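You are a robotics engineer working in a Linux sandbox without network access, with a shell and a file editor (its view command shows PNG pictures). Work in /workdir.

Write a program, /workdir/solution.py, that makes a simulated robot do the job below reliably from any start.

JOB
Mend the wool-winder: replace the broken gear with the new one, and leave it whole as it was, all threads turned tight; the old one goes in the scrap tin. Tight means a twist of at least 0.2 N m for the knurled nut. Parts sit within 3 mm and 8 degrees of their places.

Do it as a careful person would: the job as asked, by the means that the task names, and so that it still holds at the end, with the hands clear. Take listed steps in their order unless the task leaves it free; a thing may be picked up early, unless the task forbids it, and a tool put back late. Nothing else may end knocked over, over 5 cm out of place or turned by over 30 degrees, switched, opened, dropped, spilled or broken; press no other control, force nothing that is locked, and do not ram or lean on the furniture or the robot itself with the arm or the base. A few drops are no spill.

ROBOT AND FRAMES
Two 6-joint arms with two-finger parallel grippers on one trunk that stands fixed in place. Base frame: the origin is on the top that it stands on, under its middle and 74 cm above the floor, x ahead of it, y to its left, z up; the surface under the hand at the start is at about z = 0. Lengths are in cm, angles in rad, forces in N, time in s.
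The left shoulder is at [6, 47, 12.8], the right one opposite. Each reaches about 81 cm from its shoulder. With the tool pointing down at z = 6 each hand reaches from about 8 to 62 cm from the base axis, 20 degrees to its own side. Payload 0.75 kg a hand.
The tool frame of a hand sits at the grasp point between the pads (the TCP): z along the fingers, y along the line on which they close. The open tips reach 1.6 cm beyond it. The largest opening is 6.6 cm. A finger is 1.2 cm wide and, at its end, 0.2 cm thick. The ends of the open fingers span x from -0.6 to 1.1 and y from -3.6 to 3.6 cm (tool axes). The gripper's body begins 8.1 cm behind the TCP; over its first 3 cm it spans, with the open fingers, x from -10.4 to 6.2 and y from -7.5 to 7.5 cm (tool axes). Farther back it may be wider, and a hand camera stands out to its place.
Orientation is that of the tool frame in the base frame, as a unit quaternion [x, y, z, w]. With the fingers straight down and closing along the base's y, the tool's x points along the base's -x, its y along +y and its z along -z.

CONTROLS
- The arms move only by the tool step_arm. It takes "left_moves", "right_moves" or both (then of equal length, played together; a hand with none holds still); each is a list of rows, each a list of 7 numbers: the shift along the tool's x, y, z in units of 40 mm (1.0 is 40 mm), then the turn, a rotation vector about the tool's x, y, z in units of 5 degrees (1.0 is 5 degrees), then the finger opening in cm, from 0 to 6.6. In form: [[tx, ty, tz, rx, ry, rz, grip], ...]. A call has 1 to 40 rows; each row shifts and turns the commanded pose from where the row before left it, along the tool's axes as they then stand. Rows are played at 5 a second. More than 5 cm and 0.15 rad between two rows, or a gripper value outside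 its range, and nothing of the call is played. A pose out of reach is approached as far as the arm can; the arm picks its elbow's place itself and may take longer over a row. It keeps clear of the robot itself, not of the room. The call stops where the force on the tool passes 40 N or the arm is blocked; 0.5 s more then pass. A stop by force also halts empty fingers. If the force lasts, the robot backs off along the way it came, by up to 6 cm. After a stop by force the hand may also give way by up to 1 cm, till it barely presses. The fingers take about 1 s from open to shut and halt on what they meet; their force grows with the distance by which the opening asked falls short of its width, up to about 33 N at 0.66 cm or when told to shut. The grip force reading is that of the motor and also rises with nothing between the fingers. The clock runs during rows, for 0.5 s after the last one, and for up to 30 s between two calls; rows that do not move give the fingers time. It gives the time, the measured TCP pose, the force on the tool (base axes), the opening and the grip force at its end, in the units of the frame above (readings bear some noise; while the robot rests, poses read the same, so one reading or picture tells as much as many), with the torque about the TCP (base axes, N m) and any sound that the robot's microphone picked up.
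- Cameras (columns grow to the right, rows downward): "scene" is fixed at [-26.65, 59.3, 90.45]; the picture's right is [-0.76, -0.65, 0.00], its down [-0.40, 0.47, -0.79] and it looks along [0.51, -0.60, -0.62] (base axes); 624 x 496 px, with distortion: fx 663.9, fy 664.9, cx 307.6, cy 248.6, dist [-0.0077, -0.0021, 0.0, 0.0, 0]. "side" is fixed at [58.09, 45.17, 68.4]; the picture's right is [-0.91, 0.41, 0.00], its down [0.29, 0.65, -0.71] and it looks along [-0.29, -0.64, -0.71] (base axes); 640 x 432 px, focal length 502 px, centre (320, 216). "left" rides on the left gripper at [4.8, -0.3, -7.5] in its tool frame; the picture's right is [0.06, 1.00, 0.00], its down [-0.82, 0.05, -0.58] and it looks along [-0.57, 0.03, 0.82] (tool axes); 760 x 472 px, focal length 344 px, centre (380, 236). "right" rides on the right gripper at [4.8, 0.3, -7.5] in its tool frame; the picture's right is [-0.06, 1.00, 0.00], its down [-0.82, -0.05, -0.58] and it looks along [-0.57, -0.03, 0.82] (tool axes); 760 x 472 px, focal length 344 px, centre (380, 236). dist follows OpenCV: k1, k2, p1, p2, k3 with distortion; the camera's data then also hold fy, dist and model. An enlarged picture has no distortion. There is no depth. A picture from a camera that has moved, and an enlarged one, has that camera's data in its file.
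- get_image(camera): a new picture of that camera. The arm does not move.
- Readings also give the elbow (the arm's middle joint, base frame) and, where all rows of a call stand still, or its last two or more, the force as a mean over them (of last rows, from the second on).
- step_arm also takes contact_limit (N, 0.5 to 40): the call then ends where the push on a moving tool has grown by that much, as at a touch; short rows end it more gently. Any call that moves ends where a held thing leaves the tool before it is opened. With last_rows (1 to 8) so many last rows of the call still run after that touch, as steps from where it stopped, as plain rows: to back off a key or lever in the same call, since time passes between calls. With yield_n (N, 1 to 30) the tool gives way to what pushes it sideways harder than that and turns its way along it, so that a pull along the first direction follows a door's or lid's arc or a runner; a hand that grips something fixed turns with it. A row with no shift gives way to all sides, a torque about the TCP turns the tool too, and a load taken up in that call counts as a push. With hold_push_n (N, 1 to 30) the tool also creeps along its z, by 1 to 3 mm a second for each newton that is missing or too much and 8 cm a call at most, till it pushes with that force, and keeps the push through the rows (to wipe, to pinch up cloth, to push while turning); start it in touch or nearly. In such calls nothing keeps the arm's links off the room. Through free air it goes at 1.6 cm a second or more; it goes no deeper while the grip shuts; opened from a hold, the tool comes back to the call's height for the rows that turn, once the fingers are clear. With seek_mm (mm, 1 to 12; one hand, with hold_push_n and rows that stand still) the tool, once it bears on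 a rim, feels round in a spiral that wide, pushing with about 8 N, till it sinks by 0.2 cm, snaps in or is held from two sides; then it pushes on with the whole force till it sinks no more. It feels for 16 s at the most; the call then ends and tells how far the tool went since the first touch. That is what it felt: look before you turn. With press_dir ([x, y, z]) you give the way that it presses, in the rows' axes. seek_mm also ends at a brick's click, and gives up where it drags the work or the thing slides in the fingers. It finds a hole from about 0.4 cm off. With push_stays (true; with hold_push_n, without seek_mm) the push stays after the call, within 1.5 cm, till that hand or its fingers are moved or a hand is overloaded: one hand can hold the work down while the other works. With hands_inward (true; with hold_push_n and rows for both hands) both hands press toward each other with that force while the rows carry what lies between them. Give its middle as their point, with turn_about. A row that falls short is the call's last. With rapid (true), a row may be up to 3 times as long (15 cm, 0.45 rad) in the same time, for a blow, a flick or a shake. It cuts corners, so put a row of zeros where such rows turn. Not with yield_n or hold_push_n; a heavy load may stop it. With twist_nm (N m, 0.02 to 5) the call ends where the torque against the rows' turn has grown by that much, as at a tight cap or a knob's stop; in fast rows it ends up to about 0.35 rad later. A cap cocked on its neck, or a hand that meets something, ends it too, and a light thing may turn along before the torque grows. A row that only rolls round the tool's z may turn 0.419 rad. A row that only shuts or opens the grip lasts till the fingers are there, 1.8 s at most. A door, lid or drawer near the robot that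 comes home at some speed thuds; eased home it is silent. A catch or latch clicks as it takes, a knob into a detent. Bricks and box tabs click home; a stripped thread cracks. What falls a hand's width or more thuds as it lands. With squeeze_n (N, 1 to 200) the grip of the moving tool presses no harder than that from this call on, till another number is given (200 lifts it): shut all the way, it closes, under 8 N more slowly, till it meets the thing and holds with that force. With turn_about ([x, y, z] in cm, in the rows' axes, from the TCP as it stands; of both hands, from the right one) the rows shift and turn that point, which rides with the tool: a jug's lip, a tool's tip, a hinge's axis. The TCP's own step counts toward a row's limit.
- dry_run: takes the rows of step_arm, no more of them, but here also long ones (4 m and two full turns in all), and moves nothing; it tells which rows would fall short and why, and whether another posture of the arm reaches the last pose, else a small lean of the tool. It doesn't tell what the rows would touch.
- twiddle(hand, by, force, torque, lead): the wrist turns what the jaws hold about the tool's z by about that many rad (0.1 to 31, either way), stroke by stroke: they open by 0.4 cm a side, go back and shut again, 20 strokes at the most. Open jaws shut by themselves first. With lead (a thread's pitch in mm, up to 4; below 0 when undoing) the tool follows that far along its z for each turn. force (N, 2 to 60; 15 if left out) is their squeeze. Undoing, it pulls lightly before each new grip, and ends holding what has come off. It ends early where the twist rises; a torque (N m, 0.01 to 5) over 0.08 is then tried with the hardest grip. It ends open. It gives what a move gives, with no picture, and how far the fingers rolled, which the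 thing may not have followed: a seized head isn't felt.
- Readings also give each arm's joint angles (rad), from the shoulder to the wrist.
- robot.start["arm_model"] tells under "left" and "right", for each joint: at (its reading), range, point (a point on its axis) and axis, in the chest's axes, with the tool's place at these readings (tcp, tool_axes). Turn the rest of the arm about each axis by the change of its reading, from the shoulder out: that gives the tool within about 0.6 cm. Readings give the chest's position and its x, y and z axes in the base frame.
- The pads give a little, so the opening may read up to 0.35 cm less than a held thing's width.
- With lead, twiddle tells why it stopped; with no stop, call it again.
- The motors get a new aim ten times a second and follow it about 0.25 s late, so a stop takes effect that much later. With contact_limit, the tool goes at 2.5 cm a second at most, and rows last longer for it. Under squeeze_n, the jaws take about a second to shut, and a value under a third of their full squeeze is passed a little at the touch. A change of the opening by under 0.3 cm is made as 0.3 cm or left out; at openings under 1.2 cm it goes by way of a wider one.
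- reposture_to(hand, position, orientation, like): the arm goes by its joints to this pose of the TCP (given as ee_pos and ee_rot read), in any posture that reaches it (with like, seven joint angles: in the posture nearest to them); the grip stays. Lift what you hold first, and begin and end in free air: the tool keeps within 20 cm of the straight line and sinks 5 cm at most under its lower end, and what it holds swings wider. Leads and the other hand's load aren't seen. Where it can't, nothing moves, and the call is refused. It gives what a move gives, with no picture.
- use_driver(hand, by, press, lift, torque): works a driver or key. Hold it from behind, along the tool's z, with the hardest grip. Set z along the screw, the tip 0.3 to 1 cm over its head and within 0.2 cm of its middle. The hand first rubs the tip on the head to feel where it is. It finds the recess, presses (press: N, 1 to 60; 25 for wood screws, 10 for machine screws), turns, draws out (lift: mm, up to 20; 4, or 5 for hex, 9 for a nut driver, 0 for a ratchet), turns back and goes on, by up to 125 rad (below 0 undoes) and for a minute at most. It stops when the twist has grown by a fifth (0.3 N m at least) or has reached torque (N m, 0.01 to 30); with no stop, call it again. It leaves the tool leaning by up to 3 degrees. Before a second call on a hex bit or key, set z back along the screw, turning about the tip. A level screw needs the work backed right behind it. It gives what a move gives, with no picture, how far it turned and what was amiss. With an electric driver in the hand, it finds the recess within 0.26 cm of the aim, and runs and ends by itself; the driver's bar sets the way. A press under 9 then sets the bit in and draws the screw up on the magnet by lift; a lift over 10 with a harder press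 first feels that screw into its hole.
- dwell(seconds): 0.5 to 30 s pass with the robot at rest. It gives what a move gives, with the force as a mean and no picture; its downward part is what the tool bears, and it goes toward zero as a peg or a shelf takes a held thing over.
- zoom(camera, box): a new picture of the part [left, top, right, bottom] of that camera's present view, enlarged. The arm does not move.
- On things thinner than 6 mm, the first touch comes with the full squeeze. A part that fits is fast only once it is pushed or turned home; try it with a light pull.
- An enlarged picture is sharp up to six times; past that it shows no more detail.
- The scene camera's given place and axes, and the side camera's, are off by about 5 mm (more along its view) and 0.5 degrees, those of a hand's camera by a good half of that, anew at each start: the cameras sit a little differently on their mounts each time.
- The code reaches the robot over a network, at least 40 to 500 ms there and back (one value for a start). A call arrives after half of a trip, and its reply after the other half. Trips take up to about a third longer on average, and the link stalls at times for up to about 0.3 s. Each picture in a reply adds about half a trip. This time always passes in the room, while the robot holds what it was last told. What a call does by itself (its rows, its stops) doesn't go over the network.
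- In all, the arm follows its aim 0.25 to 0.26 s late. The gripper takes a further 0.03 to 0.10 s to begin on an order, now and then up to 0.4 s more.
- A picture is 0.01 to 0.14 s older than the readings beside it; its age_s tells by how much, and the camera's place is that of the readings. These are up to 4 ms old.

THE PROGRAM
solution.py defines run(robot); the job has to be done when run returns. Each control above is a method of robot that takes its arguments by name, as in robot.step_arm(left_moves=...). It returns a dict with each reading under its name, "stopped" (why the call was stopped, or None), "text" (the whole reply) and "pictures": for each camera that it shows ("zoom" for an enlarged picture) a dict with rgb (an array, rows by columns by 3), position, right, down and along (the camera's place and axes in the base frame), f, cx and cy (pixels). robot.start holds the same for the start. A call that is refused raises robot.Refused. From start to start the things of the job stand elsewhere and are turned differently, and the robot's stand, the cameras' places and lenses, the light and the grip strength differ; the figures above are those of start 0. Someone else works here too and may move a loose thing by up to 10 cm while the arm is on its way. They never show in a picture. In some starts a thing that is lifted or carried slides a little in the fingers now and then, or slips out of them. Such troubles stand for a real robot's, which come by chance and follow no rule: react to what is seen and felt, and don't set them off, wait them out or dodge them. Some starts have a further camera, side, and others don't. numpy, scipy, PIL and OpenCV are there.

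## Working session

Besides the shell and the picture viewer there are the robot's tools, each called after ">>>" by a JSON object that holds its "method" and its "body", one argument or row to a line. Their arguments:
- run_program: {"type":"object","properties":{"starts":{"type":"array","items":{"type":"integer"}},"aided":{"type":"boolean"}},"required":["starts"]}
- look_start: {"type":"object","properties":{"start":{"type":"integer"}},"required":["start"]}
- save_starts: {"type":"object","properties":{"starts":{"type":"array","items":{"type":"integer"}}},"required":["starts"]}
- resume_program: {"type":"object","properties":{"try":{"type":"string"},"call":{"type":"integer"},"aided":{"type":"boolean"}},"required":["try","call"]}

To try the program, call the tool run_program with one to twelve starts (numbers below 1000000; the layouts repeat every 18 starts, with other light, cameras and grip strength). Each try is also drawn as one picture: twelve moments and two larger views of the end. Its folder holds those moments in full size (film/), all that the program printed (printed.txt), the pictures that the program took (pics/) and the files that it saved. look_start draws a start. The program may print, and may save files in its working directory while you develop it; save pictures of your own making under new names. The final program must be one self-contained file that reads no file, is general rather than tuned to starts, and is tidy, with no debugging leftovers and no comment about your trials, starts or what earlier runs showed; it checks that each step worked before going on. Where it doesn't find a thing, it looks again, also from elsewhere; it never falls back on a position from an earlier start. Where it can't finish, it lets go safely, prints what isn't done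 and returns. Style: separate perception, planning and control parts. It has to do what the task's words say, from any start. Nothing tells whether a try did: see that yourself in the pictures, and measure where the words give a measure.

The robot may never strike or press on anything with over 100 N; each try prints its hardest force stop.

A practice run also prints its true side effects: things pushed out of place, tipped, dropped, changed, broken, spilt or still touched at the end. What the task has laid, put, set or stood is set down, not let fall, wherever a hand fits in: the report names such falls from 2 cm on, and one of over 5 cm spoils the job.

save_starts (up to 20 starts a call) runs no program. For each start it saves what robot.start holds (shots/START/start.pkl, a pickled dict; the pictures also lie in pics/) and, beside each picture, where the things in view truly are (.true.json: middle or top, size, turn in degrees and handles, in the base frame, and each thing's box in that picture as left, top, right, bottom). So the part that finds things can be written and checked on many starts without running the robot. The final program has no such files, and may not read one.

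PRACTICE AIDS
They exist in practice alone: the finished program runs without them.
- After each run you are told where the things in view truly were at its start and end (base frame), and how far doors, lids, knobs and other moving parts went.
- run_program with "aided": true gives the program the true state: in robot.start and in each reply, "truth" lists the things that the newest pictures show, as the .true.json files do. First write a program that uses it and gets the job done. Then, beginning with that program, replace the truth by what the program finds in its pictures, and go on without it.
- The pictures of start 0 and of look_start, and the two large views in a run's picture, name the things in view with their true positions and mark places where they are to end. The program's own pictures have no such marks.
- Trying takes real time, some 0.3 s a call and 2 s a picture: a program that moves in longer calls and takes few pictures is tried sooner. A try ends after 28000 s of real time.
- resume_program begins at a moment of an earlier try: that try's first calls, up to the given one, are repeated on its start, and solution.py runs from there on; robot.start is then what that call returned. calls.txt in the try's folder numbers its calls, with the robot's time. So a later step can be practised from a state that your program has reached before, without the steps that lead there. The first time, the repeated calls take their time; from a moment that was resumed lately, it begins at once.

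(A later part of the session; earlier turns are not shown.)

```bash
cd /workdir && cat src/a_geom.py src/b_model.py
```

```text
import copy
import functools
import itertools

import cv2
import numpy as np
from scipy.spatial import cKDTree
from scipy.spatial.transform import Rotation

# ======================================================================================
# Geometry: rigid frames and simple convex solids (lengths in cm, angles in rad)
# ======================================================================================

UP = np.array([0.0, 0.0, 1.0])


def unit(v):
    v = np.asarray(v, float)
    return v / np.maximum(np.linalg.norm(v, axis=-1, keepdims=True), 1e-12)


def rot(vector):
    return cv2.Rodrigues(np.array(vector, float))[0]


def rot_z(angle):
    return rot([0.0, 0.0, angle])


def rotvec(matrix):
    return Rotation.from_matrix(matrix).as_rotvec()


def wrap(angle, period=2 * np.pi):
    return (angle + period / 2) % period - period / 2


def circle(count):
    return np.arange(count) * 2 * np.pi / count


class Pose:
    """A rigid frame: x_outer = R @ x_inner + p."""

    def __init__(self, p=(0.0, 0.0, 0.0), R=None):
        self.p = np.array(p, float)
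        self.R = np.eye(3) if R is None else np.array(R, float)

    def __matmul__(self, other):
        return Pose(self.R @ other.p + self.p, self.R @ other.R)

    def __call__(self, points):
        return np.asarray(points, float) @ self.R.T + self.p

    def inv(self):
        return Pose(-self.R.T @ self.p, self.R.T)

    def shifted(self, shift):
        return Pose(self.p + shift, self.R)

    def turned(self, vector, pivot):
        turn = rot(vector)
        return Pose(pivot + turn @ (self.p - pivot), turn @ self.R)

    @property
    def yaw(self):
        return np.arctan2(self.R[1, 0] - self.R[0, 1], self.R[0, 0] + self.R[1, 1])

    @property
    def lean(self):
        return np.arccos(np.clip(self.R[2, 2], -1, 1))


def flat(x, y, z, yaw=0.0):
    return Pose([x, y, z], rot_z(yaw))


def rim_outline(eye, core, tangent, face_a, face_b, radius):
    """Where an edge between two faces, rounded by radius, forms the outline seen from eye."""
    sight = core - eye
    keep = np.sum(face_a * sight, 1) * np.sum(face_b * sight, 1) < 0
    out = unit(np.cross(tangent, sight))
    out *= np.sign(np.sum(out * (face_a + face_b), 1))[:, None]
    return (core + radius * out)[keep], out[keep]


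class Round:
    """An upright cylinder or cone. Solids without colour or edges hide things, but their outline is not used."""

    def __init__(self, colour, z0, z1, r0, r1=None, at=(0.0, 0.0), bevel=0.0, edges=True):
        self.colour, self.z0, self.z1, self.bevel, self.edges = colour, z0, z1, bevel, edges
        self.r0, self.r1 = r0, r0 if r1 is None else r1
        self.at = np.array([at[0], at[1], 0.0])
        self.slope = (self.r1 - self.r0) / (z1 - z0)

    def outline(self, eye, spacing):
        count = int(np.clip(2 * np.pi * max(self.r0, self.r1) / spacing, 24, 120))
        angle = circle(count)
        radial = np.c_[np.cos(angle), np.sin(angle), 0 * angle]
        tangent, side = np.cross(UP, radial), unit(radial - self.slope * UP)
        found = []
        for z, r, way in ((self.z0, self.r0, -1), (self.z1, self.r1, 1)):
            core = self.at + (r - self.bevel) * radial + (z - way * self.bevel) * UP
            found.append(rim_outline(eye, core, tangent, side, 0 * side + way * UP, self.bevel))
        offset = eye - self.at
        ratio = (self.r0 + self.slope * (eye[2] - self.z0)) / max(np.hypot(*offset[:2]), 1e-6)
        heights = np.arange(self.z0 + spacing / 2 + self.bevel, self.z1 - self.bevel, spacing)
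        if abs(ratio) < 1 and len(heights):
            for way in (-1, 1):
                a = np.arctan2(offset[1], offset[0]) + way * np.arccos(ratio)
                radial = np.array([np.cos(a), np.sin(a), 0.0])
                radii = self.r0 + self.slope * (heights - self.z0)
                points = self.at + np.outer(radii, radial) + np.outer(heights, UP)
                found.append((points, 0 * points + unit(radial - self.slope * UP)))
        return [np.vstack(part) for part in zip(*found)]

    def hit(self, eye, rays):
        """Distance along each ray to this solid, or infinity."""
        o = eye - self.at
        r_eye, r_ray = self.r0 + self.slope * (o[2] - self.z0), self.slope * rays[:, 2]
        a = rays[:, 0] ** 2 + rays[:, 1] ** 2 - r_ray ** 2
        b = rays[:, :2] @ o[:2] - r_eye * r_ray
        root = b * b - a * (o[:2] @ o[:2] - r_eye ** 2)
        with np.errstate(all="ignore"):
            t = (-b - np.sqrt(root)) / a
            z = o[2] + t * rays[:, 2]
            best = np.where((z >= self.z0) & (z <= self.z1) & (t > 0), t, np.inf)
            for z, r in ((self.z0, self.r0), (self.z1, self.r1)):
                t = (z - o[2]) / rays[:, 2]
                inside = np.hypot(o[0] + t * rays[:, 0], o[1] + t * rays[:, 1]) <= r
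                best = np.where(inside & (t > 0), np.minimum(best, t), best)
        return best

    def distance(self, points):
        x, y, z = (points - self.at).T
        out = np.hypot(x, y) - self.r0 - self.slope * (np.clip(z, self.z0, self.z1) - self.z0)
        beyond = np.maximum(self.z0 - z, z - self.z1)
        return np.hypot(np.maximum(out, 0), np.maximum(beyond, 0)) + np.minimum(np.maximum(out, beyond), 0)

    def skin(self):
        angle, z = np.meshgrid(circle(12), np.linspace(self.z0, self.z1, int(self.z1 - self.z0) + 2))
        r = self.r0 + self.slope * (z - self.z0)
        return self.at + np.stack([r * np.cos(angle), r * np.sin(angle), z], -1).reshape(-1, 3)


class Spot(Round):
    """A level disc on top of another solid, such as the mouth of a hole."""

    def __init__(self, colour, z, r, at=(0.0, 0.0), edges=True):
        super().__init__(colour, z, z + 0.004, r, at=at, edges=edges)


class Block:
    """A box along the axes of its body."""

    def __init__(self, colour, low, high, bevel=0.0, edges=True):
        self.colour, self.bevel, self.edges = colour, bevel, edges
        self.low, self.high = np.array(low, float), np.array(high, float)

    def outline(self, eye, spacing):
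        axes, ends = np.eye(3), (self.low + self.bevel, self.high - self.bevel)
        found = []
        for along in range(3):
            i, j = (along + 1) % 3, (along + 2) % 3
            steps = np.arange(ends[0][along] + spacing / 2, ends[1][along], spacing)
            for end_i in (0, 1):
                for end_j in (0, 1):
                    core = np.outer(steps, axes[along]) + ends[end_i][i] * axes[i] + ends[end_j][j] * axes[j]
                    found.append(rim_outline(eye, core, 0 * core + axes[along], 0 * core + (2 * end_i - 1) * axes[i],
                                             0 * core + (2 * end_j - 1) * axes[j], self.bevel))
        return [np.vstack(part) for part in zip(*found)]

    def hit(self, eye, rays):
        with np.errstate(all="ignore"):
            a, b = (self.low - eye) / rays, (self.high - eye) / rays
        enter, leave = np.minimum(a, b).max(1), np.maximum(a, b).min(1)
        return np.where((enter <= leave) & (enter > 0), enter, np.inf)

    def distance(self, points):
        out = np.maximum(self.low - points, points - self.high)
        return np.linalg.norm(np.maximum(out, 0), axis=1) + np.minimum(out.max(1), 0)

    def skin(self):
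        steps = [np.linspace(a, b, int((b - a) / 1.5) + 2) for a, b in zip(self.low, self.high)]
        points = np.stack(np.meshgrid(*steps), -1).reshape(-1, 3)
        return points[self.distance(points) > -1e-6]


class Body:
    """Solids that move together."""

    def __init__(self, solids, pose=None):
        self.solids, self.pose = list(solids), pose or Pose()
        self.bulk = [solid for solid in self.solids if not isinstance(solid, Spot)]
        self.points = np.vstack([solid.skin() for solid in self.bulk])
        self.middle = (self.points.min(0) + self.points.max(0)) / 2
        self.radius = np.linalg.norm(self.points - self.middle, axis=1).max()

    def at(self, pose):
        twin = copy.copy(self)
        twin.pose = pose
        return twin

    def skin(self):
        return self.pose(self.points)

    def distance(self, points):
        local = self.pose.inv()(points)
        return np.min([solid.distance(local) for solid in self.bulk], 0)

    def nearest(self, points, limit):
        """The least distance of any of the points, or limit if that is less."""
        points = points[np.linalg.norm(points - self.pose(self.middle), axis=1) < self.radius + limit]
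        return min(limit, self.distance(points).min()) if len(points) else limit


# ======================================================================================
# The things on the bench. The winder's frame has x along its base towards the yarn
# guide and z up from the table; each part's frame is at the foot of its own axis.
# ======================================================================================

BOARD_Z, BASE_TOP, GEAR_Z, GEAR_TOP, BRIDGE_TOP, HUB_TOP = 0.9, 2.5, 2.7, 3.9, 5.0, 6.7
NUT_X, LARGE_X, IDLER_X, SMALL_X, GUIDE_X, BRIDGE_X = (-12.0, 8.11), -7.11, -1.06, 3.19, 12.31, 0.1
NUT_FREE = 0.57          # how far above its seat a nut rests when it is off the thread
TIN_AT, TIN_FLOOR, HOLDER_AT = (-22.5, 0.5), 0.4, (19.5, 1.0)


class Teeth:
    """The ring of teeth round a gear's top face."""

    def __init__(self, count, x, z):
        self.count, self.centre = count, np.array([x, 0.0, z])
        self.root, self.tip = 0.15 * count - 0.39, 0.15 * count + 0.25
        self.pitch = 2 * np.pi / count

    def solids(self, colour):
        x, _, z = self.centre
        return [Round("any", z - 1.2, z - 0.01, self.tip, at=(x, 0), edges=False), Spot(colour, z, self.root, (x, 0))]


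IDLER_TEETH, LARGE_TEETH, SMALL_TEETH = Teeth(16, 0, 1.2), Teeth(24, LARGE_X, GEAR_TOP), Teeth(12, SMALL_X, GEAR_TOP)


def hub_solids(teeth):
    at = teeth.centre[:2]
    return [Round("slate", GEAR_TOP, 6.6, 0.89, at=at, bevel=0.2), Round("steel", 6.6, 7.85, 0.5, at=at, bevel=0.4)]


def base_solids():
    solids = [Block("green", (-14.5, -5.2, 1.5), (14.5, 5.2, BASE_TOP), bevel=0.45),
              Round("post", BASE_TOP, 4.2, 0.89, at=(GUIDE_X, 0)), Spot("hole", 4.2, 0.43, (GUIDE_X, 0)),
              Round("any", BASE_TOP, 4.9, 0.38, at=(IDLER_X, 0), edges=False)]
    for x in NUT_X:
        solids += [Round("post", BASE_TOP, 4.2, 0.79, at=(x, 0)), Round("steel", 4.2, 6.06, 0.3, at=(x, 0), bevel=0.1)]
    for teeth in (LARGE_TEETH, SMALL_TEETH):
        solids += teeth.solids("slate") + hub_solids(teeth)
    return solids


def tin_solids():
    solids = [Block("any", (-5, -5, 0), (5, 5, TIN_FLOOR), edges=False)]
    for way in (-1, 1):
        for order in (1, -1):
            for colour, half, z0, z1 in (("any", 5.0, 0.0, 2.7), ("steel", 3.6, 2.7, 2.8)):
                corners = np.sort([(way * 4.7, -half)[::order], (way * 5.0, half)[::order]], 0)
                solids.append(Block(colour, (*corners[0], z0), (*corners[1], z1), edges=colour == "steel"))
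    return solids


BOARD = [Block("board", (-35.2, -25.2, BOARD_Z - 0.01), (35.2, 25.2, BOARD_Z)),
         Block("wood", (-36.0, -26.0, 0), (36.0, 26.0, BOARD_Z - 0.01), edges=False)]
RAILS = [Block("wood", (at - 0.5, -3.4, BOARD_Z), (at + 0.5, 2.6, BOARD_Z + 1)) for at in (-5, 7)]
LEAFLET = [Block("white", (-21.0, 0.0, -0.2), (21.0, 30.0, 0.0))]
LEAFLET_AT = Pose([0.0, 6.3, BOARD_Z], rot([1.08, 0.0, 0.0]))
HOLDER = [Round("wood", 0.0, 2.4, 1.3), Spot("hole", 2.4, 0.43)]
HOLDER_SEAT = 0.4


class Part(Body):
    """A part of the winder, with the measures for taking it and for putting it on its seat."""

    def __init__(self, name, solids, seat, entry, width, tips, top, clear=None, sides=24, pad=0.3, squeeze=200,
                 fit="loose", teeth=None, grips=None, most_pitch=0.6):
        super().__init__(solids)
        self.name, self.fit, self.teeth = name, fit, teeth
        self.seat = Pose([seat[0], 0.0, seat[1]])
        self.entry = entry                # height above the seat at which it meets what it slides onto
        self.clear = clear or entry       # height above the seat at which it may move sideways
        self.rest = NUT_FREE if fit == "thread" else 0.0
        self.width, self.squeeze = width, squeeze
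        self.tips, self.top = tips, top   # heights of the finger tips in the grip, and of what they pass on the way
        self.pad = pad                    # where its axis lies along the tool's x
        self.sides = sides                # the number of equal turns about its axis that leave it the same
        self.grips = grips or sides       # the number of turns at which the fingers can take it
        self.most_pitch = most_pitch      # how far the tool may then lean
        self.place = "seat"               # or "board", "hand", "holder", "tin", or None while it is lost


def make_parts():
    def gear(name, colour):
        return Part(name, IDLER_TEETH.solids(colour) + [Spot("hole", 1.205, 0.43)], (IDLER_X, GEAR_Z), entry=2.2,
                    clear=5.2, width=5.25, tips=0.2, top=1.2, sides=16, squeeze=20, teeth=IDLER_TEETH,
                    most_pitch=0.4)

    def nut(name, x):
        return Part(name, [Round("brass", 0, 1.29, 1.3), Spot("hole", 1.29, 0.32)], (x, BRIDGE_TOP), entry=1.06,
                    width=2.5, tips=0.25, top=1.3, pad=0.0, fit="thread", most_pitch=0.0)

    holes = [(IDLER_X, 0.47), (GUIDE_X, 0.45), (LARGE_X, 0.97), (SMALL_X, 0.97)] + [(x, 0.38) for x in NUT_X]
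    bridge = [Block("cream", (-13.6, -1.6, 0), (13.6, 1.6, 0.8))]
    bridge += [Spot("hole", 0.8, r, (x - BRIDGE_X, 0)) for x, r in holes]
    guide = [Round("steel", 0, 2.0, 0.39), Round("steel", 2.0, 2.32, 0.78), Round("steel", 2.32, 5.97, 0.39),
             Round("blue", 5.97, 6.3, 0.87), Round("blue", 6.3, 7.0, 0.6, edges=False),
             Round("blue", 7.0, 8.6, 0.86, bevel=0.2)]
    crank = [Round("red", 0, 2.0, 1.3, bevel=0.2), Block("red", (-5.17, -0.74, 0), (0, 0.74, 0.8), bevel=0.12),
             Round("wood", 0.8, 2.6, 0.6, 0.91, at=(-4.4, 0)), Round("wood", 2.2, 3.6, 0.91, at=(-4.4, 0), bevel=0.43)]
    parts = [
        Part("cone", [Round("orange", 0, 6.97, 2.105, 1.56), Spot("hole", 6.97, 1.16)], (SMALL_X, 7.7), entry=3.0,
             width=3.55, tips=3.7, top=7.0, squeeze=15),
        Part("guide", guide, (GUIDE_X, 3.0), entry=2.0, width=1.65, tips=7.1, top=8.6),
        Part("turntable", [Round("cream", 0, 1.0, 2.9), Round("cream", 1.0, 4.0, 1.05, bevel=0.3)], (SMALL_X, HUB_TOP),
             entry=1.15, width=2.05, tips=1.6, top=4.0, grips=12, fit="push"),
        Part("crank", crank, (LARGE_X, HUB_TOP), entry=1.15, width=2.5, tips=0.25, top=2.0, sides=1, grips=12,
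             fit="push"),
        nut("crank's nut", NUT_X[0]), nut("guide's nut", NUT_X[1]),
        Part("bridge", bridge, (BRIDGE_X, 4.2), entry=2.5, clear=3.7, width=3.15, tips=0.1, top=0.8, sides=1,
             grips=2, most_pitch=0.4),
        gear("broken gear", "yellow"), gear("new gear", "white")]
    return {part.name: part for part in parts}
```

```bash
cd /workdir && cat src/c_view.py src/d_fingers.py
```

```text
# ======================================================================================
# Perception: pictures, and fitting solids to their outlines
# ======================================================================================

# Colours as (log brightness, log red/green, log blue/green) against the grey board,
# each with its spread.
COLOURS = {
    "board": ((0.0, 0.0, 0.0), (0.5, 0.10, 0.12)),
    "green": ((-0.25, -0.40, -0.17), (0.55, 0.16, 0.14)),
    "post": ((-0.55, -0.50, -0.20), (0.60, 0.25, 0.18)),
    "cream": ((0.40, 0.0, -0.03), (0.35, 0.08, 0.13)),
    "white": ((0.55, -0.02, 0.08), (0.32, 0.08, 0.10)),
    "orange": ((-0.15, 0.62, -0.80), (0.50, 0.20, 0.35)),
    "red": ((-0.25, 1.15, 0.10), (0.50, 0.35, 0.25)),
    "blue": ((0.0, -0.52, 0.33), (0.50, 0.22, 0.16)),
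    "brass": ((-0.10, 0.20, -0.85), (0.55, 0.14, 0.32)),
    "yellow": ((0.05, 0.12, -1.00), (0.45, 0.13, 0.35)),
    "wood": ((0.25, 0.16, -0.28), (0.45, 0.10, 0.20)),
    "steel": ((0.35, 0.0, 0.03), (0.45, 0.13, 0.18)),
    "slate": ((-0.35, -0.03, 0.12), (0.55, 0.10, 0.14)),
    "hole": ((-0.9, 0.0, 0.0), (0.70, 0.50, 0.60)),
    "black": ((-1.3, 0.0, 0.03), (0.60, 0.20, 0.20)),
    "any": ((0.0, 0.0, 0.0), (0.90, 3.00, 3.00)),
}
COLOUR_INDEX = {name: i for i, name in enumerate(COLOURS)}
COLOUR_MEAN = np.array([c[0] for c in COLOURS.values()])
COLOUR_SPREAD = np.array([c[1] for c in COLOURS.values()])
BRIGHT_GREYS = [COLOUR_INDEX[name] for name in ("cream", "white", "steel")]
UNKNOWN = -1
NARROW, WIDE = (10, 6, 3.5, 2.2), (22, 14, 8, 5, 3, 2.2)


def tone(rgb):
    rgb = rgb + 4.0
    return np.log(np.stack([rgb.mean(-1), rgb[..., 0] / rgb[..., 1], rgb[..., 2] / rgb[..., 1]], -1))


def board_tone(rgb):
    """The tone of the commonest dull grey in a picture."""
    tones = tone(cv2.resize(rgb, None, fx=0.2, fy=0.2, interpolation=cv2.INTER_AREA)).reshape(-1, 3)
    tones = tones[(tones[:, 0] > 4.1) & (np.abs(tones[:, 1] - 0.04) < 0.14) & (np.abs(tones[:, 2] + 0.13) < 0.2)]
    if len(tones) < 50:
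        return np.array([4.8, 0.04, -0.13])
    centre = np.array([np.percentile(tones[:, 0], 35), *np.median(tones[:, 1:], 0)])
    for _ in range(4):
        weight = np.exp(-0.5 * np.sum(((tones - centre) / (0.15, 0.04, 0.05)) ** 2, 1)) + 1e-9
        centre = weight @ tones / weight.sum()
    return centre


class View:
    """One picture with its pinhole camera. The camera's axes are right, down and along."""

    def __init__(self, picture):
        self.rgb = np.asarray(picture["rgb"], np.float32)
        self.height, self.width = self.rgb.shape[:2]
        self.f = np.array([picture["f"], picture.get("fy", picture["f"])])
        self.centre = np.array([picture["cx"], picture["cy"]]) - 0.5
        u, _, vt = np.linalg.svd(np.c_[picture["right"], picture["down"], picture["along"]])
        self.camera = Pose(picture["position"], u @ vt)
        self.grey = board_tone(self.rgb)
        self.hidden = np.zeros((self.height, self.width), bool)

    def local(self, points):
        return (points - self.camera.p) @ self.camera.R

    def pixels(self, points):
        seen = self.local(points)
        return seen[..., :2] / np.maximum(seen[..., 2:], 1e-3) * self.f + self.centre

    def rays(self, pixels):
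        return unit(np.c_[(pixels - self.centre) / self.f, np.ones(len(pixels))]) @ self.camera.R.T

    def sample(self, pixels):
        pixels = np.asarray(pixels, np.float32)
        return cv2.remap(self.rgb, pixels[..., 0], pixels[..., 1], cv2.INTER_LINEAR, borderMode=cv2.BORDER_REPLICATE)

    def cells(self, pixels):
        """The rows and columns of pixels, held within the picture."""
        return (np.clip(pixels[..., 1] + 0.5, 0, self.height - 1).astype(int),
                np.clip(pixels[..., 0] + 0.5, 0, self.width - 1).astype(int))

    def sees(self, pixels, margin=3):
        inside = np.all((pixels >= margin) & (pixels < (self.width - margin, self.height - margin)), -1)
        return inside & ~self.hidden[self.cells(pixels)]

    def misfit(self, rgb, colour):
        """Squared distance, in spreads, between pixel values and colours of the table above."""
        return np.sum(((tone(rgb) - self.grey - COLOUR_MEAN[colour]) / COLOUR_SPREAD[colour]) ** 2, -1)

    def likeness(self, colour):
        """For each pixel, how much it looks like a colour, from 0 to 1."""
        if colour not in BRIGHT_GREYS:
            return np.exp(-self.misfit(self.rgb, colour) / 6)
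        tones = tone(self.rgb) - self.grey
        hue = np.sum(((tones - COLOUR_MEAN[colour]) / COLOUR_SPREAD[colour])[..., 1:] ** 2, -1)
        return np.clip(0.3 + 1.4 * tones[..., 0], 0, 1) * np.exp(-hue / 8)


def cast(bodies, eye, rays, skip=None):
    """Distance and colour of the first solid along each ray."""
    depth, colour = np.full(len(rays), np.inf), np.full(len(rays), COLOUR_INDEX["board"])
    for body in bodies:
        near = np.flatnonzero(np.linalg.norm(np.cross(rays, body.pose(body.middle) - eye), axis=1) < body.radius + 0.3)
        origin, local = body.pose.inv()(eye), rays[near] @ body.pose.R
        for solid in body.solids if len(near) else ():
            t = solid.hit(origin, local)
            if skip is not None:
                t[skip[near] == id(solid)] = np.inf
            first = t < depth[near]
            depth[near[first]], colour[near[first]] = t[first], COLOUR_INDEX.get(solid.colour, UNKNOWN)
    return depth, colour


def outline(eye, bodies, others, spacing):
    """Points of the bodies' outlines that can be seen from eye, the way out there, and the colours on both sides."""
    found = []
    for body in bodies:
        for solid in body.solids:
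            if solid.edges and solid.colour:
                points, out = solid.outline(body.pose.inv()(eye), spacing)
                found.append((body.pose(points), out @ body.pose.R.T, np.full(len(out), id(solid)),
                              np.full(len(out), COLOUR_INDEX[solid.colour])))
    points, out, owner, inner = (np.concatenate(column) for column in zip(*found))
    reach = np.linalg.norm(points - eye, axis=1)
    aside = out * np.minimum(reach, 40)[:, None]
    rays = unit(np.vstack([points - 0.002 * aside, points + 0.005 * aside]) - eye)
    depth, colour = (a.reshape(2, -1) for a in cast(bodies + others, eye, rays, np.tile(owner, 2)))
    keep = (depth[0] > reach - 0.15) & (depth[1] > reach - 0.4) & (colour[1] != inner) & (colour[1] != UNKNOWN)
    return points[keep], out[keep], inner[keep], colour[1][keep]


def find_edges(view, pixels, normal, inner, outer, reach):
    """For each outline point, the offset along its normal of the likeliest edge, and a weight."""
    step = 0.5 if reach <= 8 else 1.0
    side, span = int(2.5 / step), int(1 / step)
    offsets = np.arange(-int(reach / step) - side - 1, int(reach / step) + side + 2) * step
    line = pixels[:, None] + offsets[None, :, None] * normal[:, None]
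    across = normal[:, None, ::-1] * (1, -1)
    profile = sum(view.sample(line + k * across) for k in (-1.2, 0, 1.2)) / 3
    index = np.arange(side, len(offsets) - side)
    change = (profile[:, index + span] - profile[:, index - span]) / np.exp(view.grey[0])
    shade = change.mean(-1, keepdims=True)
    strength = np.sqrt(shade[..., 0] ** 2 + 3 * np.sum((change - shade) ** 2, -1))
    misfit = view.misfit(profile[:, index - side], inner[:, None])
    misfit = misfit + 0.5 * np.minimum(view.misfit(profile[:, index + side], outer[:, None]), 9)
    score = strength / (strength + 0.25) * np.exp(-misfit / 6 - 0.5 * (offsets[index] / reach) ** 2)
    score = (score * view.sees(line[:, index], 2))[:, 1:-1]
    middle = strength[:, 1:-1]
    score *= (middle >= strength[:, :-2]) & (middle > strength[:, 2:]) & (middle > 0.06)
    best, rows = score.argmax(1), np.arange(len(pixels))
    a, b, c = (strength[rows, best + k] for k in range(3))
    offset = offsets[index[best + 1]] + step * np.clip(0.5 * (a - c) / np.minimum(a - 2 * b + c, -1e-9), -1, 1)
    return offset, np.clip(score[rows, best] / 0.3, 0, 1) * (score[rows, best] > 0.05)


class Fit:
    """A motion of some bodies, with the share and the number of their outline points that then lie on edges."""

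    def __init__(self, motion=None, share=0.0, count=0):
        self.motion, self.share, self.count = motion or Pose(), share, count

    @property
    def quality(self):
        return self.share * self.count / (self.count + 8)


def moved(bodies, motion):
    return [body.at(motion @ body.pose) for body in bodies]


def fit_outline(view, bodies, others, slack, pivot, reaches=NARROW, spacing=0.2, behind=None):
    """Move bodies from their expected poses until their outlines lie on the picture's edges.

    slack gives how far they are likely to be shifted along x, y, z and turned about these axes through pivot.
    """
    state, prior = np.zeros(6), np.diag(1 / np.square(slack))
    motion, result = Pose(), Fit()
    for reach in reaches:
        points, out, inner, outer = outline(view.camera.p, moved(bodies, motion), others, spacing)
        keep = view.sees(view.pixels(points))
        if keep.sum() < 8:
            return Fit()
        points, out, inner = points[keep], out[keep], inner[keep]
        outer = np.full(len(inner), COLOUR_INDEX[behind]) if behind else outer[keep]
        sight, pixels = points - view.camera.p, view.pixels(points)
        normal = unit((np.cross(np.cross(sight, out), sight) @ view.camera.R)[:, :2] / view.f)
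        offset, weight = find_edges(view, pixels, normal, inner, outer, reach)
        target, points = np.sum(pixels * normal, 1) + offset, motion.inv()(points)
        for scale in (reach, reach / 2, reach / 3, max(reach / 5, 0.7)):
            seen = view.local(motion(points))
            error = target - np.sum(view.pixels(motion(points)) * normal, 1)
            pull = normal * view.f / seen[:, 2:]
            pull = np.c_[pull, -np.sum(pull * seen[:, :2], 1) / seen[:, 2]] @ view.camera.R.T
            jacobian = np.c_[pull, np.cross((points - pivot) @ motion.R.T, pull)]
            w = 0.25 * weight / (1 + (error / scale) ** 2) ** 2 / max(scale, 1.0) ** 2
            state += np.linalg.solve(jacobian.T @ (jacobian * w[:, None]) + prior,
                                     jacobian.T @ (w * error) - prior @ state)
            motion = Pose().turned(state[3:], pivot).shifted(state[:3])
        agree = (weight > 0) & (np.abs(error) < 1.5)
        result = Fit(motion, agree.mean(), int(agree.sum()))
    return result


def sweep(view, bodies, others, radius, turns, step):
    """Level motions within radius that lay the bodies on patches of their own colours, the best first."""
    centre, eye = bodies[0].pose.p, view.camera.p
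    line = np.arange(-int(radius / step), int(radius / step) + 1) * step
    shifts = np.stack(np.meshgrid(line, line, [0.0]), -1).reshape(-1, 3)
    shifts = shifts[np.linalg.norm(shifts, axis=1) <= radius]
    coarse = np.stack(np.meshgrid(np.arange(2, view.width, 4), np.arange(2, view.height, 4)), -1)
    covered = np.isfinite(cast(others, eye, view.rays(coarse.reshape(-1, 2)))[0]).reshape(coarse.shape[:2])
    free = ~view.hidden & (cv2.resize(covered.astype(np.float32), (view.width, view.height)) == 0)
    free[[0, -1]] = free[:, [0, -1]] = False
    blur, maps, found = 0.4 * step * view.f[0] / np.linalg.norm(centre - eye), {}, []
    for turn in turns:
        spin = Pose().turned(turn * UP, centre)
        points, out, inner, _ = outline(eye, moved(bodies, spin), [], 0.25)
        score, chosen = np.zeros(len(shifts)), np.linspace(0, len(points) - 1, min(len(points), 100)).astype(int)
        for colour in set(inner[chosen]):
            if colour not in maps:
                maps[colour] = cv2.GaussianBlur(view.likeness(colour), (0, 0), blur)
            k = chosen[inner[chosen] == colour]
            inside, outside = (view.cells(view.pixels((points[k] + way * step * out[k])[:, None] + shifts))
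                               for way in (-0.45, 1.0))
            score += np.sum((maps[colour][inside] - maps[colour][outside]) * (free[inside] & free[outside]), 0)
        for _ in range(4):
            best = score.argmax()
            found.append((score[best] / len(chosen), spin.shifted(shifts[best])))
            score[np.linalg.norm(shifts - shifts[best], axis=1) < 3 * step] = -1
    return [motion for _, motion in sorted(found, key=lambda f: -f[0])]


def search(view, bodies, others, radius, turns, step, slack):
    """The best fit of bodies anywhere within radius of their poses, turned by one of turns."""
    size = view.f[0] / np.linalg.norm(bodies[0].pose.p - view.camera.p)
    reaches = [reach for reach in WIDE if reach < max(2.2 * step * size, 6)]
    fits = []
    for motion in sweep(view, bodies, others, radius, turns, step)[:5]:
        fits.append(fit_outline(view, moved(bodies, motion), others, slack, motion(bodies[0].pose.p), reaches, step / 3))
        fits[-1].motion = fits[-1].motion @ motion
    return max(fits, key=lambda fit: fit.quality)


def tooth_phase(view, pose, teeth, others):
    """How far a gear's teeth are turned from the x axis of pose, and how clearly their bright ridges stand out."""
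    steps = 16
    angle, radius = np.meshgrid(np.arange(teeth.count * steps) * teeth.pitch / steps,
                                teeth.root + np.array([0.12, 0.22, 0.32]))
    points = pose(teeth.centre + np.stack([radius * np.cos(angle), radius * np.sin(angle), 0 * angle], -1))
    pixels, sight = view.pixels(points), points[1] - view.camera.p
    seen = view.sees(pixels).all(0) & (cast(others, view.camera.p, unit(sight))[0] > np.linalg.norm(sight, axis=1) - 0.3)
    whole = seen.reshape(teeth.count, steps).all(1)
    if whole.sum() < 4:
        return 0.0, 0.0
    red = np.log(view.sample(pixels)[..., 0] + 20).mean(0).reshape(teeth.count, steps)[whole]
    comb = sum(np.roll(red.mean(0), k) for k in (-1, 0, 0, 1)) / 4
    peak = comb.argmax()
    a, b, c = comb[np.arange(peak - 1, peak + 2) % steps]
    phase = (peak + 0.5 * (a - c) / min(a - 2 * b + c, -1e-9)) * teeth.pitch / steps
    return wrap(phase, teeth.pitch), b - comb.mean()


class Finger:
    """The outline of one finger in the tool's frame; way is the side of the tool's y that it is on."""

    colour, edges = "black", True

    def __init__(self, gap, way):
        def point(x, y, z):
            return np.array([x, way * (gap / 2 + y), z])

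        self.way = way
        self.ridge = point(0.874, 0.242, 1.6), point(1.804, 2.216, -3.0)
        self.end = point(0.874, 0.0, 1.6), point(-0.094, 0.0, 1.6)
        self.heel = point(-0.094, 0.0, 1.6), point(-2.136, 0.567, -4.0)
        self.rest = [point(-3.2, 0.86, -7.0), point(0.0, 9.0, -7.0), point(3.07, 9.0, -5.0), point(3.07, 1.6, -5.0),
                     point(1.804, 2.216, -3.0)]

    def skin(self):
        """The corners of the patch that the finger hides from the hand's camera."""
        return np.array([self.ridge[0], self.end[0], self.heel[0], *self.rest])

    def outline(self, eye, spacing):
        points, out = [], []
        for (a, b), first, last, count, way in ((self.ridge, 0.05, 0.6, 30, (1, self.way, 0)),
                                                (self.end, 0.2, 0.85, 10, (0, -self.way, 0)),
                                                (self.heel, 0.04, 0.85, 36, (0, -self.way, 0))):
            line = a + np.outer(np.linspace(first, last, count), b - a)
            normal = unit(np.cross(b - a, line - eye))
            points.append(line)
            out.append(normal * np.sign(normal @ way)[:, None])
        return np.vstack(points), np.vstack(out)

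    def hit(self, eye, rays):
        return np.full(len(rays), np.inf)


def find_mount(view, nominal, gap):
    """Where the camera truly sits in the tool's frame, from the outline of the open fingers."""
    view.camera = nominal
    fingers, slack = [Body([Finger(gap, -1), Finger(gap, 1)])], (0.3, 0.2, 0.45, 0.004, 0.004, 0.004)
    fits = [fit_outline(view, fingers, [], slack, nominal.p, (reach, 16, 10, 6, 3, 2), behind="any")
            for reach in (30, 18, 45)]
    best = max(fits, key=lambda fit: fit.share)
    return best.motion.inv() @ nominal, best.share


def hide_fingers(view, tool, gap):
    mask = np.zeros(view.hidden.shape, np.uint8)
    for way in (-1, 1):
        cv2.fillPoly(mask, [np.round(view.pixels(tool(Finger(gap, way).skin()))).astype(np.int32)], 1)
    view.hidden = cv2.dilate(mask, np.ones((9, 9), np.uint8)) > 0
```

```bash
cd /workdir && cat src/e_bench.py src/g_chain.py
```

```text
# ======================================================================================
# Perception: keeping track of the things on the bench
# ======================================================================================

class Trouble(Exception):
    """A step went wrong in a way that another attempt may put right."""


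class Lost(Trouble):
    """A thing has to be looked for."""

    def __init__(self, thing):
        super().__init__("a thing is not where it was")
        self.thing = thing


def level(motion, about):
    """The part of a motion that shifts a point sideways and turns about the vertical."""
    return Pose().turned(motion.yaw * UP, about).shifted((motion(about) - about) * (1, 1, 0))


class Bench:
    """Where everything is believed to be."""

    def __init__(self):
        self.base = Body(base_solids(), flat(35, 0, 0))
        self.board = Body(BOARD, flat(45, 0, 0, -np.pi / 2))
        self.rails = Body(RAILS, self.board.pose)
        self.leaflet = Body(LEAFLET, self.board.pose @ LEAFLET_AT)
        self.holder = Body(HOLDER, self.board.pose @ flat(*HOLDER_AT, BOARD_Z))
        self.tin = Body(tin_solids(), self.board.pose @ flat(*TIN_AT, BOARD_Z))
        self.parts = make_parts()
        for part in self.parts.values():
            part.pose = self.base.pose @ part.seat
        self.parts["new gear"].place = None
        self.mesh_votes = 0j
        self.reserved = {}                # for some parts, the room on the board that is kept for them

    def winder(self):
        return [self.base] + [part for part in self.parts.values() if part.place == "seat"]

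    def things(self, *but):
        parts = [part for part in self.parts.values() if part.place not in (None, "hand")]
        return [t for t in [self.base, self.rails, self.leaflet, self.holder, self.tin] + parts if t not in but]

    def move(self, bodies, motion):
        for body in bodies:
            body.pose = motion @ body.pose

    def height(self, part):
        """How far a part is above its seat."""
        return part.pose.p[2] - part.seat.p[2]

    def mesh(self):
        """The turn, in the winder's frame, at which the idler's teeth fit between those of its neighbours."""
        return np.angle(self.mesh_votes) / IDLER_TEETH.count


class Eyes:
    """Updates the bench, and each arm's idea of where it is, from pictures."""

    def __init__(self, link, arms, bench):
        self.link, self.arms, self.bench = link, arms, bench

    def fixed_views(self):
        for camera in ("scene", "side"):
            if camera in self.link.robot.start["pictures"]:
                yield View(self.link.call("get_image", camera=camera)["pictures"][camera])

    def survey(self):
        """Find the winder and the board with a fixed camera, and get a first idea of where the new gear lies."""
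        bench, gear, slack = self.bench, self.bench.parts["new gear"], (1.5, 1.5, 0.01, 0.002, 0.002, 0.1)
        board = [bench.board, bench.rails, bench.leaflet, bench.holder]
        for view in self.fixed_views():
            fit = search(view, bench.winder(), [], 35, circle(36), 1.0, slack)
            if fit.quality < 0.45:
                continue
            bench.move(bench.winder(), fit.motion)
            fit = search(view, board, bench.winder(), 30, np.radians(np.arange(-45, 46, 3)), 1.5, slack)
            if fit.quality < 0.3:
                continue
            bench.move(board + [bench.tin], fit.motion)
            gear.pose = bench.board.pose @ flat(0, -12, BOARD_Z)
            bench.move([gear], search(view, [gear], bench.things(), 40, [0.0], 0.6, slack).motion)
            return
        raise Trouble("no fixed camera shows the winder on its board")

    def find_winder_again(self):
        bench = self.bench
        for view in self.fixed_views():
            fit = search(view, bench.winder(), [], 15, np.radians(np.arange(-50, 51, 10)), 1.0,
                         (1.5, 1.5, 0.01, 0.002, 0.002, 0.1))
            if fit.quality > 0.45:
                return bench.move(bench.winder(), fit.motion)

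    def look(self, arm):
        """A picture from a hand's camera. What the hand holds is measured in it."""
        view = arm.look()
        view.screens = [hand_at(other.pose, other.gap) for other in self.arms if other is not arm]
        if arm.load:
            self.measure_load(arm, view)
            view.screens.append(arm.load.at(view.tool @ arm.hold))
        return view

    def measure_load(self, arm, view):
        part, slack = arm.load, (0.25, 0.25, 0.25, 0.02, 0.02, 0.04)
        part.pose = view.tool @ arm.first_hold
        fit = fit_outline(view, [part], [], slack, view.tool(PINCH), NARROW, behind="any")
        if fit.quality < 0.7:
            again = fit_outline(view, [part], [], np.multiply(slack, 3), view.tool(PINCH), WIDE, behind="any")
            if again.quality > fit.quality + 0.1:
                fit, arm.first_hold = again, view.tool.inv() @ again.motion @ part.pose
        if fit.quality < 0.3:
            raise Trouble(f"the {part.name} does not lie in the hand as it should")
        part.pose = fit.motion @ part.pose
        self.find_teeth(view, part, [])
        arm.hold = view.tool.inv() @ part.pose

    def find_teeth(self, view, part, others):
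        if part.teeth:
            phase, clarity = tooth_phase(view, part.pose, part.teeth, others)
            if clarity > 0.03:
                part.pose = part.pose @ flat(0, 0, 0, phase)

    def fix(self, arm, view):
        """Correct the arm's idea of its pose by where the picture shows the winder."""
        bench, winder = self.bench, self.bench.winder()
        others, pivot, doubt = bench.things(*winder) + view.screens, view.tool(PINCH), arm.doubt()
        slack = np.repeat([doubt, doubt / 30], 3)
        fit = fit_outline(view, winder, others, slack, pivot, NARROW if doubt < 0.3 else WIDE)
        if fit.quality < 0.6:
            again = search(view, winder, others, 12, np.radians(np.arange(-24, 25, 6)), 0.6, (1, 1, 1, 0.06, 0.06, 0.1))
            fit = again if again.quality > fit.quality + 0.1 else fit
        if fit.quality < 0.4 or fit.count < 40:
            raise Trouble("the winder is not to be seen")
        shift = level(fit.motion, bench.base.pose.p)
        if doubt < 1 and (np.linalg.norm(shift(pivot) - pivot) > 2.5 or abs(shift.yaw) > 0.1):
            bench.move(winder, shift)
            raise Trouble("the winder has moved")
        arm.correct(view, fit.motion.inv())

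    def locate(self, view, thing, radius=11, least=0.45):
        """Find a thing that stands free, at its expected pose or within radius of it."""
        others, slack = self.bench.things(thing) + view.screens, (0.6, 0.6, 0.3, 0.01, 0.01, 0.05)
        fit = fit_outline(view, [thing], others, slack, thing.pose.p, NARROW)
        if fit.quality < 0.7:
            turns = [0.0] if getattr(thing, "sides", 1) > 1 or thing is self.bench.holder else circle(36)
            again = search(view, [thing], others, radius, turns, 0.5, slack)
            fit = again if again.quality > fit.quality + 0.05 else fit
        if fit.quality < 0.8 and getattr(thing, "teeth", None):
            found = thing.at(fit.motion @ thing.pose)
            again = fit_outline(view, [found], others, (0.4, 0.4, 0.4, 0.15, 0.15, 0.01), found.pose.p, NARROW)
            again.motion = again.motion @ fit.motion
            fit = again if again.quality > fit.quality + 0.1 else fit
        if fit.quality < least:
            return False
        thing.pose = fit.motion @ thing.pose
        if isinstance(thing, Part):
            self.find_teeth(view, thing, others)
        return True

    def locate_on_seat(self, view, part):
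        """Measure how high a part is on its seat, and how it is turned."""
        bench, others = self.bench, self.bench.things(part) + view.screens
        part.pose = flat(*bench.base.pose(part.seat.p)[:2], part.pose.p[2], part.pose.yaw)
        fit = fit_outline(view, [part], others, (0.02, 0.02, 0.3, 0.003, 0.003, 0.1), part.pose.p, NARROW)
        if fit.quality < 0.4:
            return False
        part.pose = fit.motion @ part.pose
        self.find_teeth(view, part, others)
        return True

    def read_mesh(self, view):
        bench = self.bench
        bench.mesh_votes /= 2
        for teeth in (LARGE_TEETH, SMALL_TEETH):
            others = bench.things(bench.base) + view.screens + [Body(hub_solids(teeth), bench.base.pose)]
            phase, clarity = tooth_phase(view, bench.base.pose, teeth, others)
            bench.mesh_votes -= clarity * np.exp(-1j * teeth.count * phase)

    def watch(self, arm, thing):
        """Look at a thing that the hand is close to. It is trouble if it is far from where it was expected."""
        view, before = self.look(arm), thing.pose
        if thing in self.bench.winder():
            self.fix(arm, view)
            if arm.load and arm.load.teeth:
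                self.read_mesh(view)
            if thing is not self.bench.base and not self.locate_on_seat(view, thing):
                raise Trouble(f"the {thing.name} is not to be seen on its seat")
        elif not self.locate(view, thing):
            raise Lost(thing)
        elif np.linalg.norm(thing.pose.p - before.p) > 3 or (getattr(thing, "sides", 2) == 1
                                                             and abs(wrap(thing.pose.yaw - before.yaw)) > 0.2):
            raise Trouble("a thing has been moved")


# ======================================================================================
# Planning: what an arm can reach
# ======================================================================================

DOWN = np.diag([-1.0, 1.0, -1.0])
OPEN = 6.6
PINCH = np.array([0.3, 0.0, 0.9])        # the middle of the finger pads' ends, in the tool's frame
FINGER_END = np.array([0.39, 0.0, 1.6])


def tool_at(position, yaw=0.0, lean=(0.0, 0.0, 0.0)):
    """The tool pointing down and then turned by lean; at yaw 0 it closes along the base's y."""
    return Pose(position, rot(lean) @ rot_z(yaw) @ DOWN)


def yaw_and_lean(tool):
    axis = np.cross(-UP, tool.R[:, 2])
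    lean = unit(axis) * np.arctan2(np.linalg.norm(axis), -tool.R[2, 2])
    return Pose(R=rot(-lean) @ tool.R @ DOWN).yaw, lean


def difference(to, origin):
    return np.r_[to.p - origin.p, rotvec(to.R @ origin.R.T)]


def displaced(pose, twist):
    return Pose(pose.p + twist[:3], rot(twist[3:]) @ pose.R)


def finger_blocks(gap):
    """Boxes around the two fingers, in the tool's frame."""
    blocks, g = [], gap / 2
    for x0, x1, y0, y1, z0, z1 in ((-0.6, 1.1, 0, 0.6, 0.6, 1.6), (-1.0, 1.4, 0, 1.2, -0.6, 0.6),
                                   (-1.3, 1.5, 0, 1.6, -1.5, -0.6), (-1.6, 1.7, 0, 2.0, -2.4, -1.5),
                                   (-2.4, 2.4, 0, 2.8, -4.8, -2.4), (-3.2, 3.1, -1, 3.4, -8.1, -4.8)):
        blocks += [Block(None, (x0, g + y0, z0), (x1, g + y1, z1)), Block(None, (x0, -g - y1, z0), (x1, -g - y0, z1))]
    return blocks


HAND_BLOCKS = [Block(None, (-3.5, -8.0, -12.0), (3.5, 8.0, -7.6)), Block(None, (-11.0, -2.8, -14.5), (-3.0, 2.8, -7.6)),
               Block(None, (3.0, -2.8, -12.5), (6.8, 2.8, -6.5)), Block(None, (-3.7, -4.5, -24.0), (3.7, 4.5, -12.0))]


@functools.lru_cache(maxsize=None)
def hand_shape(gap):
    return Body(finger_blocks(gap) + HAND_BLOCKS)


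def hand_at(tool, gap):
    return hand_shape(round(gap, 1)).at(tool)


class Chain:
    """The kinematics of one arm."""

    JOINTS = [0, 1, 3, 4, 5, 6]

    def __init__(self, model, chest):
        self.points = chest(np.array(model["point"])[self.JOINTS])
        self.axes = unit(np.array(model["axis"])[self.JOINTS]) @ chest.R.T
        self.angles = np.array(model["at"])[self.JOINTS]
        self.roll_limit, self.bend_limit = model["range"][6][1], model["range"][5][1]
        u, _, vt = np.linalg.svd(np.transpose(model["tool_axes"]))
        self.tool = chest @ Pose(model["tcp"], u @ vt)
        self.shoulder, elbow, wrist = self.points[[1, 2, 4]]
        self.upper, self.fore = np.linalg.norm(elbow - self.shoulder), np.linalg.norm(wrist - elbow)
        self.wrist = self.tool.inv()(wrist)

    def forward(self, angles):
        """The tool's pose and its Jacobian."""
        frame, points, axes = Pose(), [], []
        for point, axis, turn in zip(self.points, self.axes, angles - self.angles):
            points.append(frame(point))
            axes.append(frame.R @ axis)
            frame = frame @ Pose().turned(axis * turn, point)
        tool = frame @ self.tool
        return tool, np.r_[np.cross(axes, tool.p - points).T, np.transpose(axes)]

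    def bearing(self, point):
        return np.arctan2(*(point - self.shoulder)[1::-1])

    def posture(self, tool):
        """The shoulder's distance from the wrist, the wrist's bend, and its roll (0 with the camera inward)."""
        wrist = tool(self.wrist)
        span = np.linalg.norm(wrist - self.shoulder)
        sag = np.arccos(np.clip((span ** 2 + self.fore ** 2 - self.upper ** 2) / (2 * span * self.fore), -1, 1))
        slope = np.arcsin((wrist - self.shoulder)[2] / span) - sag
        forearm = tool.R.T @ rot_z(self.bearing(wrist)) @ [np.cos(slope), 0.0, np.sin(slope)]
        return span, np.arccos(forearm[2]), np.arctan2(-forearm[1], -forearm[0])

    def reaches(self, tool, spare=1.0):
        span, bend, roll = self.posture(tool)
        return (20 < span < self.upper + self.fore - spare and 0.4 < bend < self.bend_limit - 0.1
                and abs(roll) < self.roll_limit - 0.1 * spare)

    def between(self, start, end):
        """Poses along a straight line, with the hand turning the way that its wrist allows."""
        (yaw_a, lean_a), (yaw_b, lean_b) = yaw_and_lean(start), yaw_and_lean(end)
        swing = self.bearing(end(self.wrist)) - self.bearing(start(self.wrist))
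        swing += self.posture(end)[2] - self.posture(start)[2]
        turn = swing + wrap(yaw_b - yaw_a - swing)
        count = max(1, int(np.ceil(max(abs(turn) / 0.3, np.linalg.norm(end.p - start.p) / 3))))
        return [tool_at(start.p + t * (end.p - start.p), yaw_a + t * turn, lean_a + t * (lean_b - lean_a))
                for t in np.arange(1, count + 1) / count]
```

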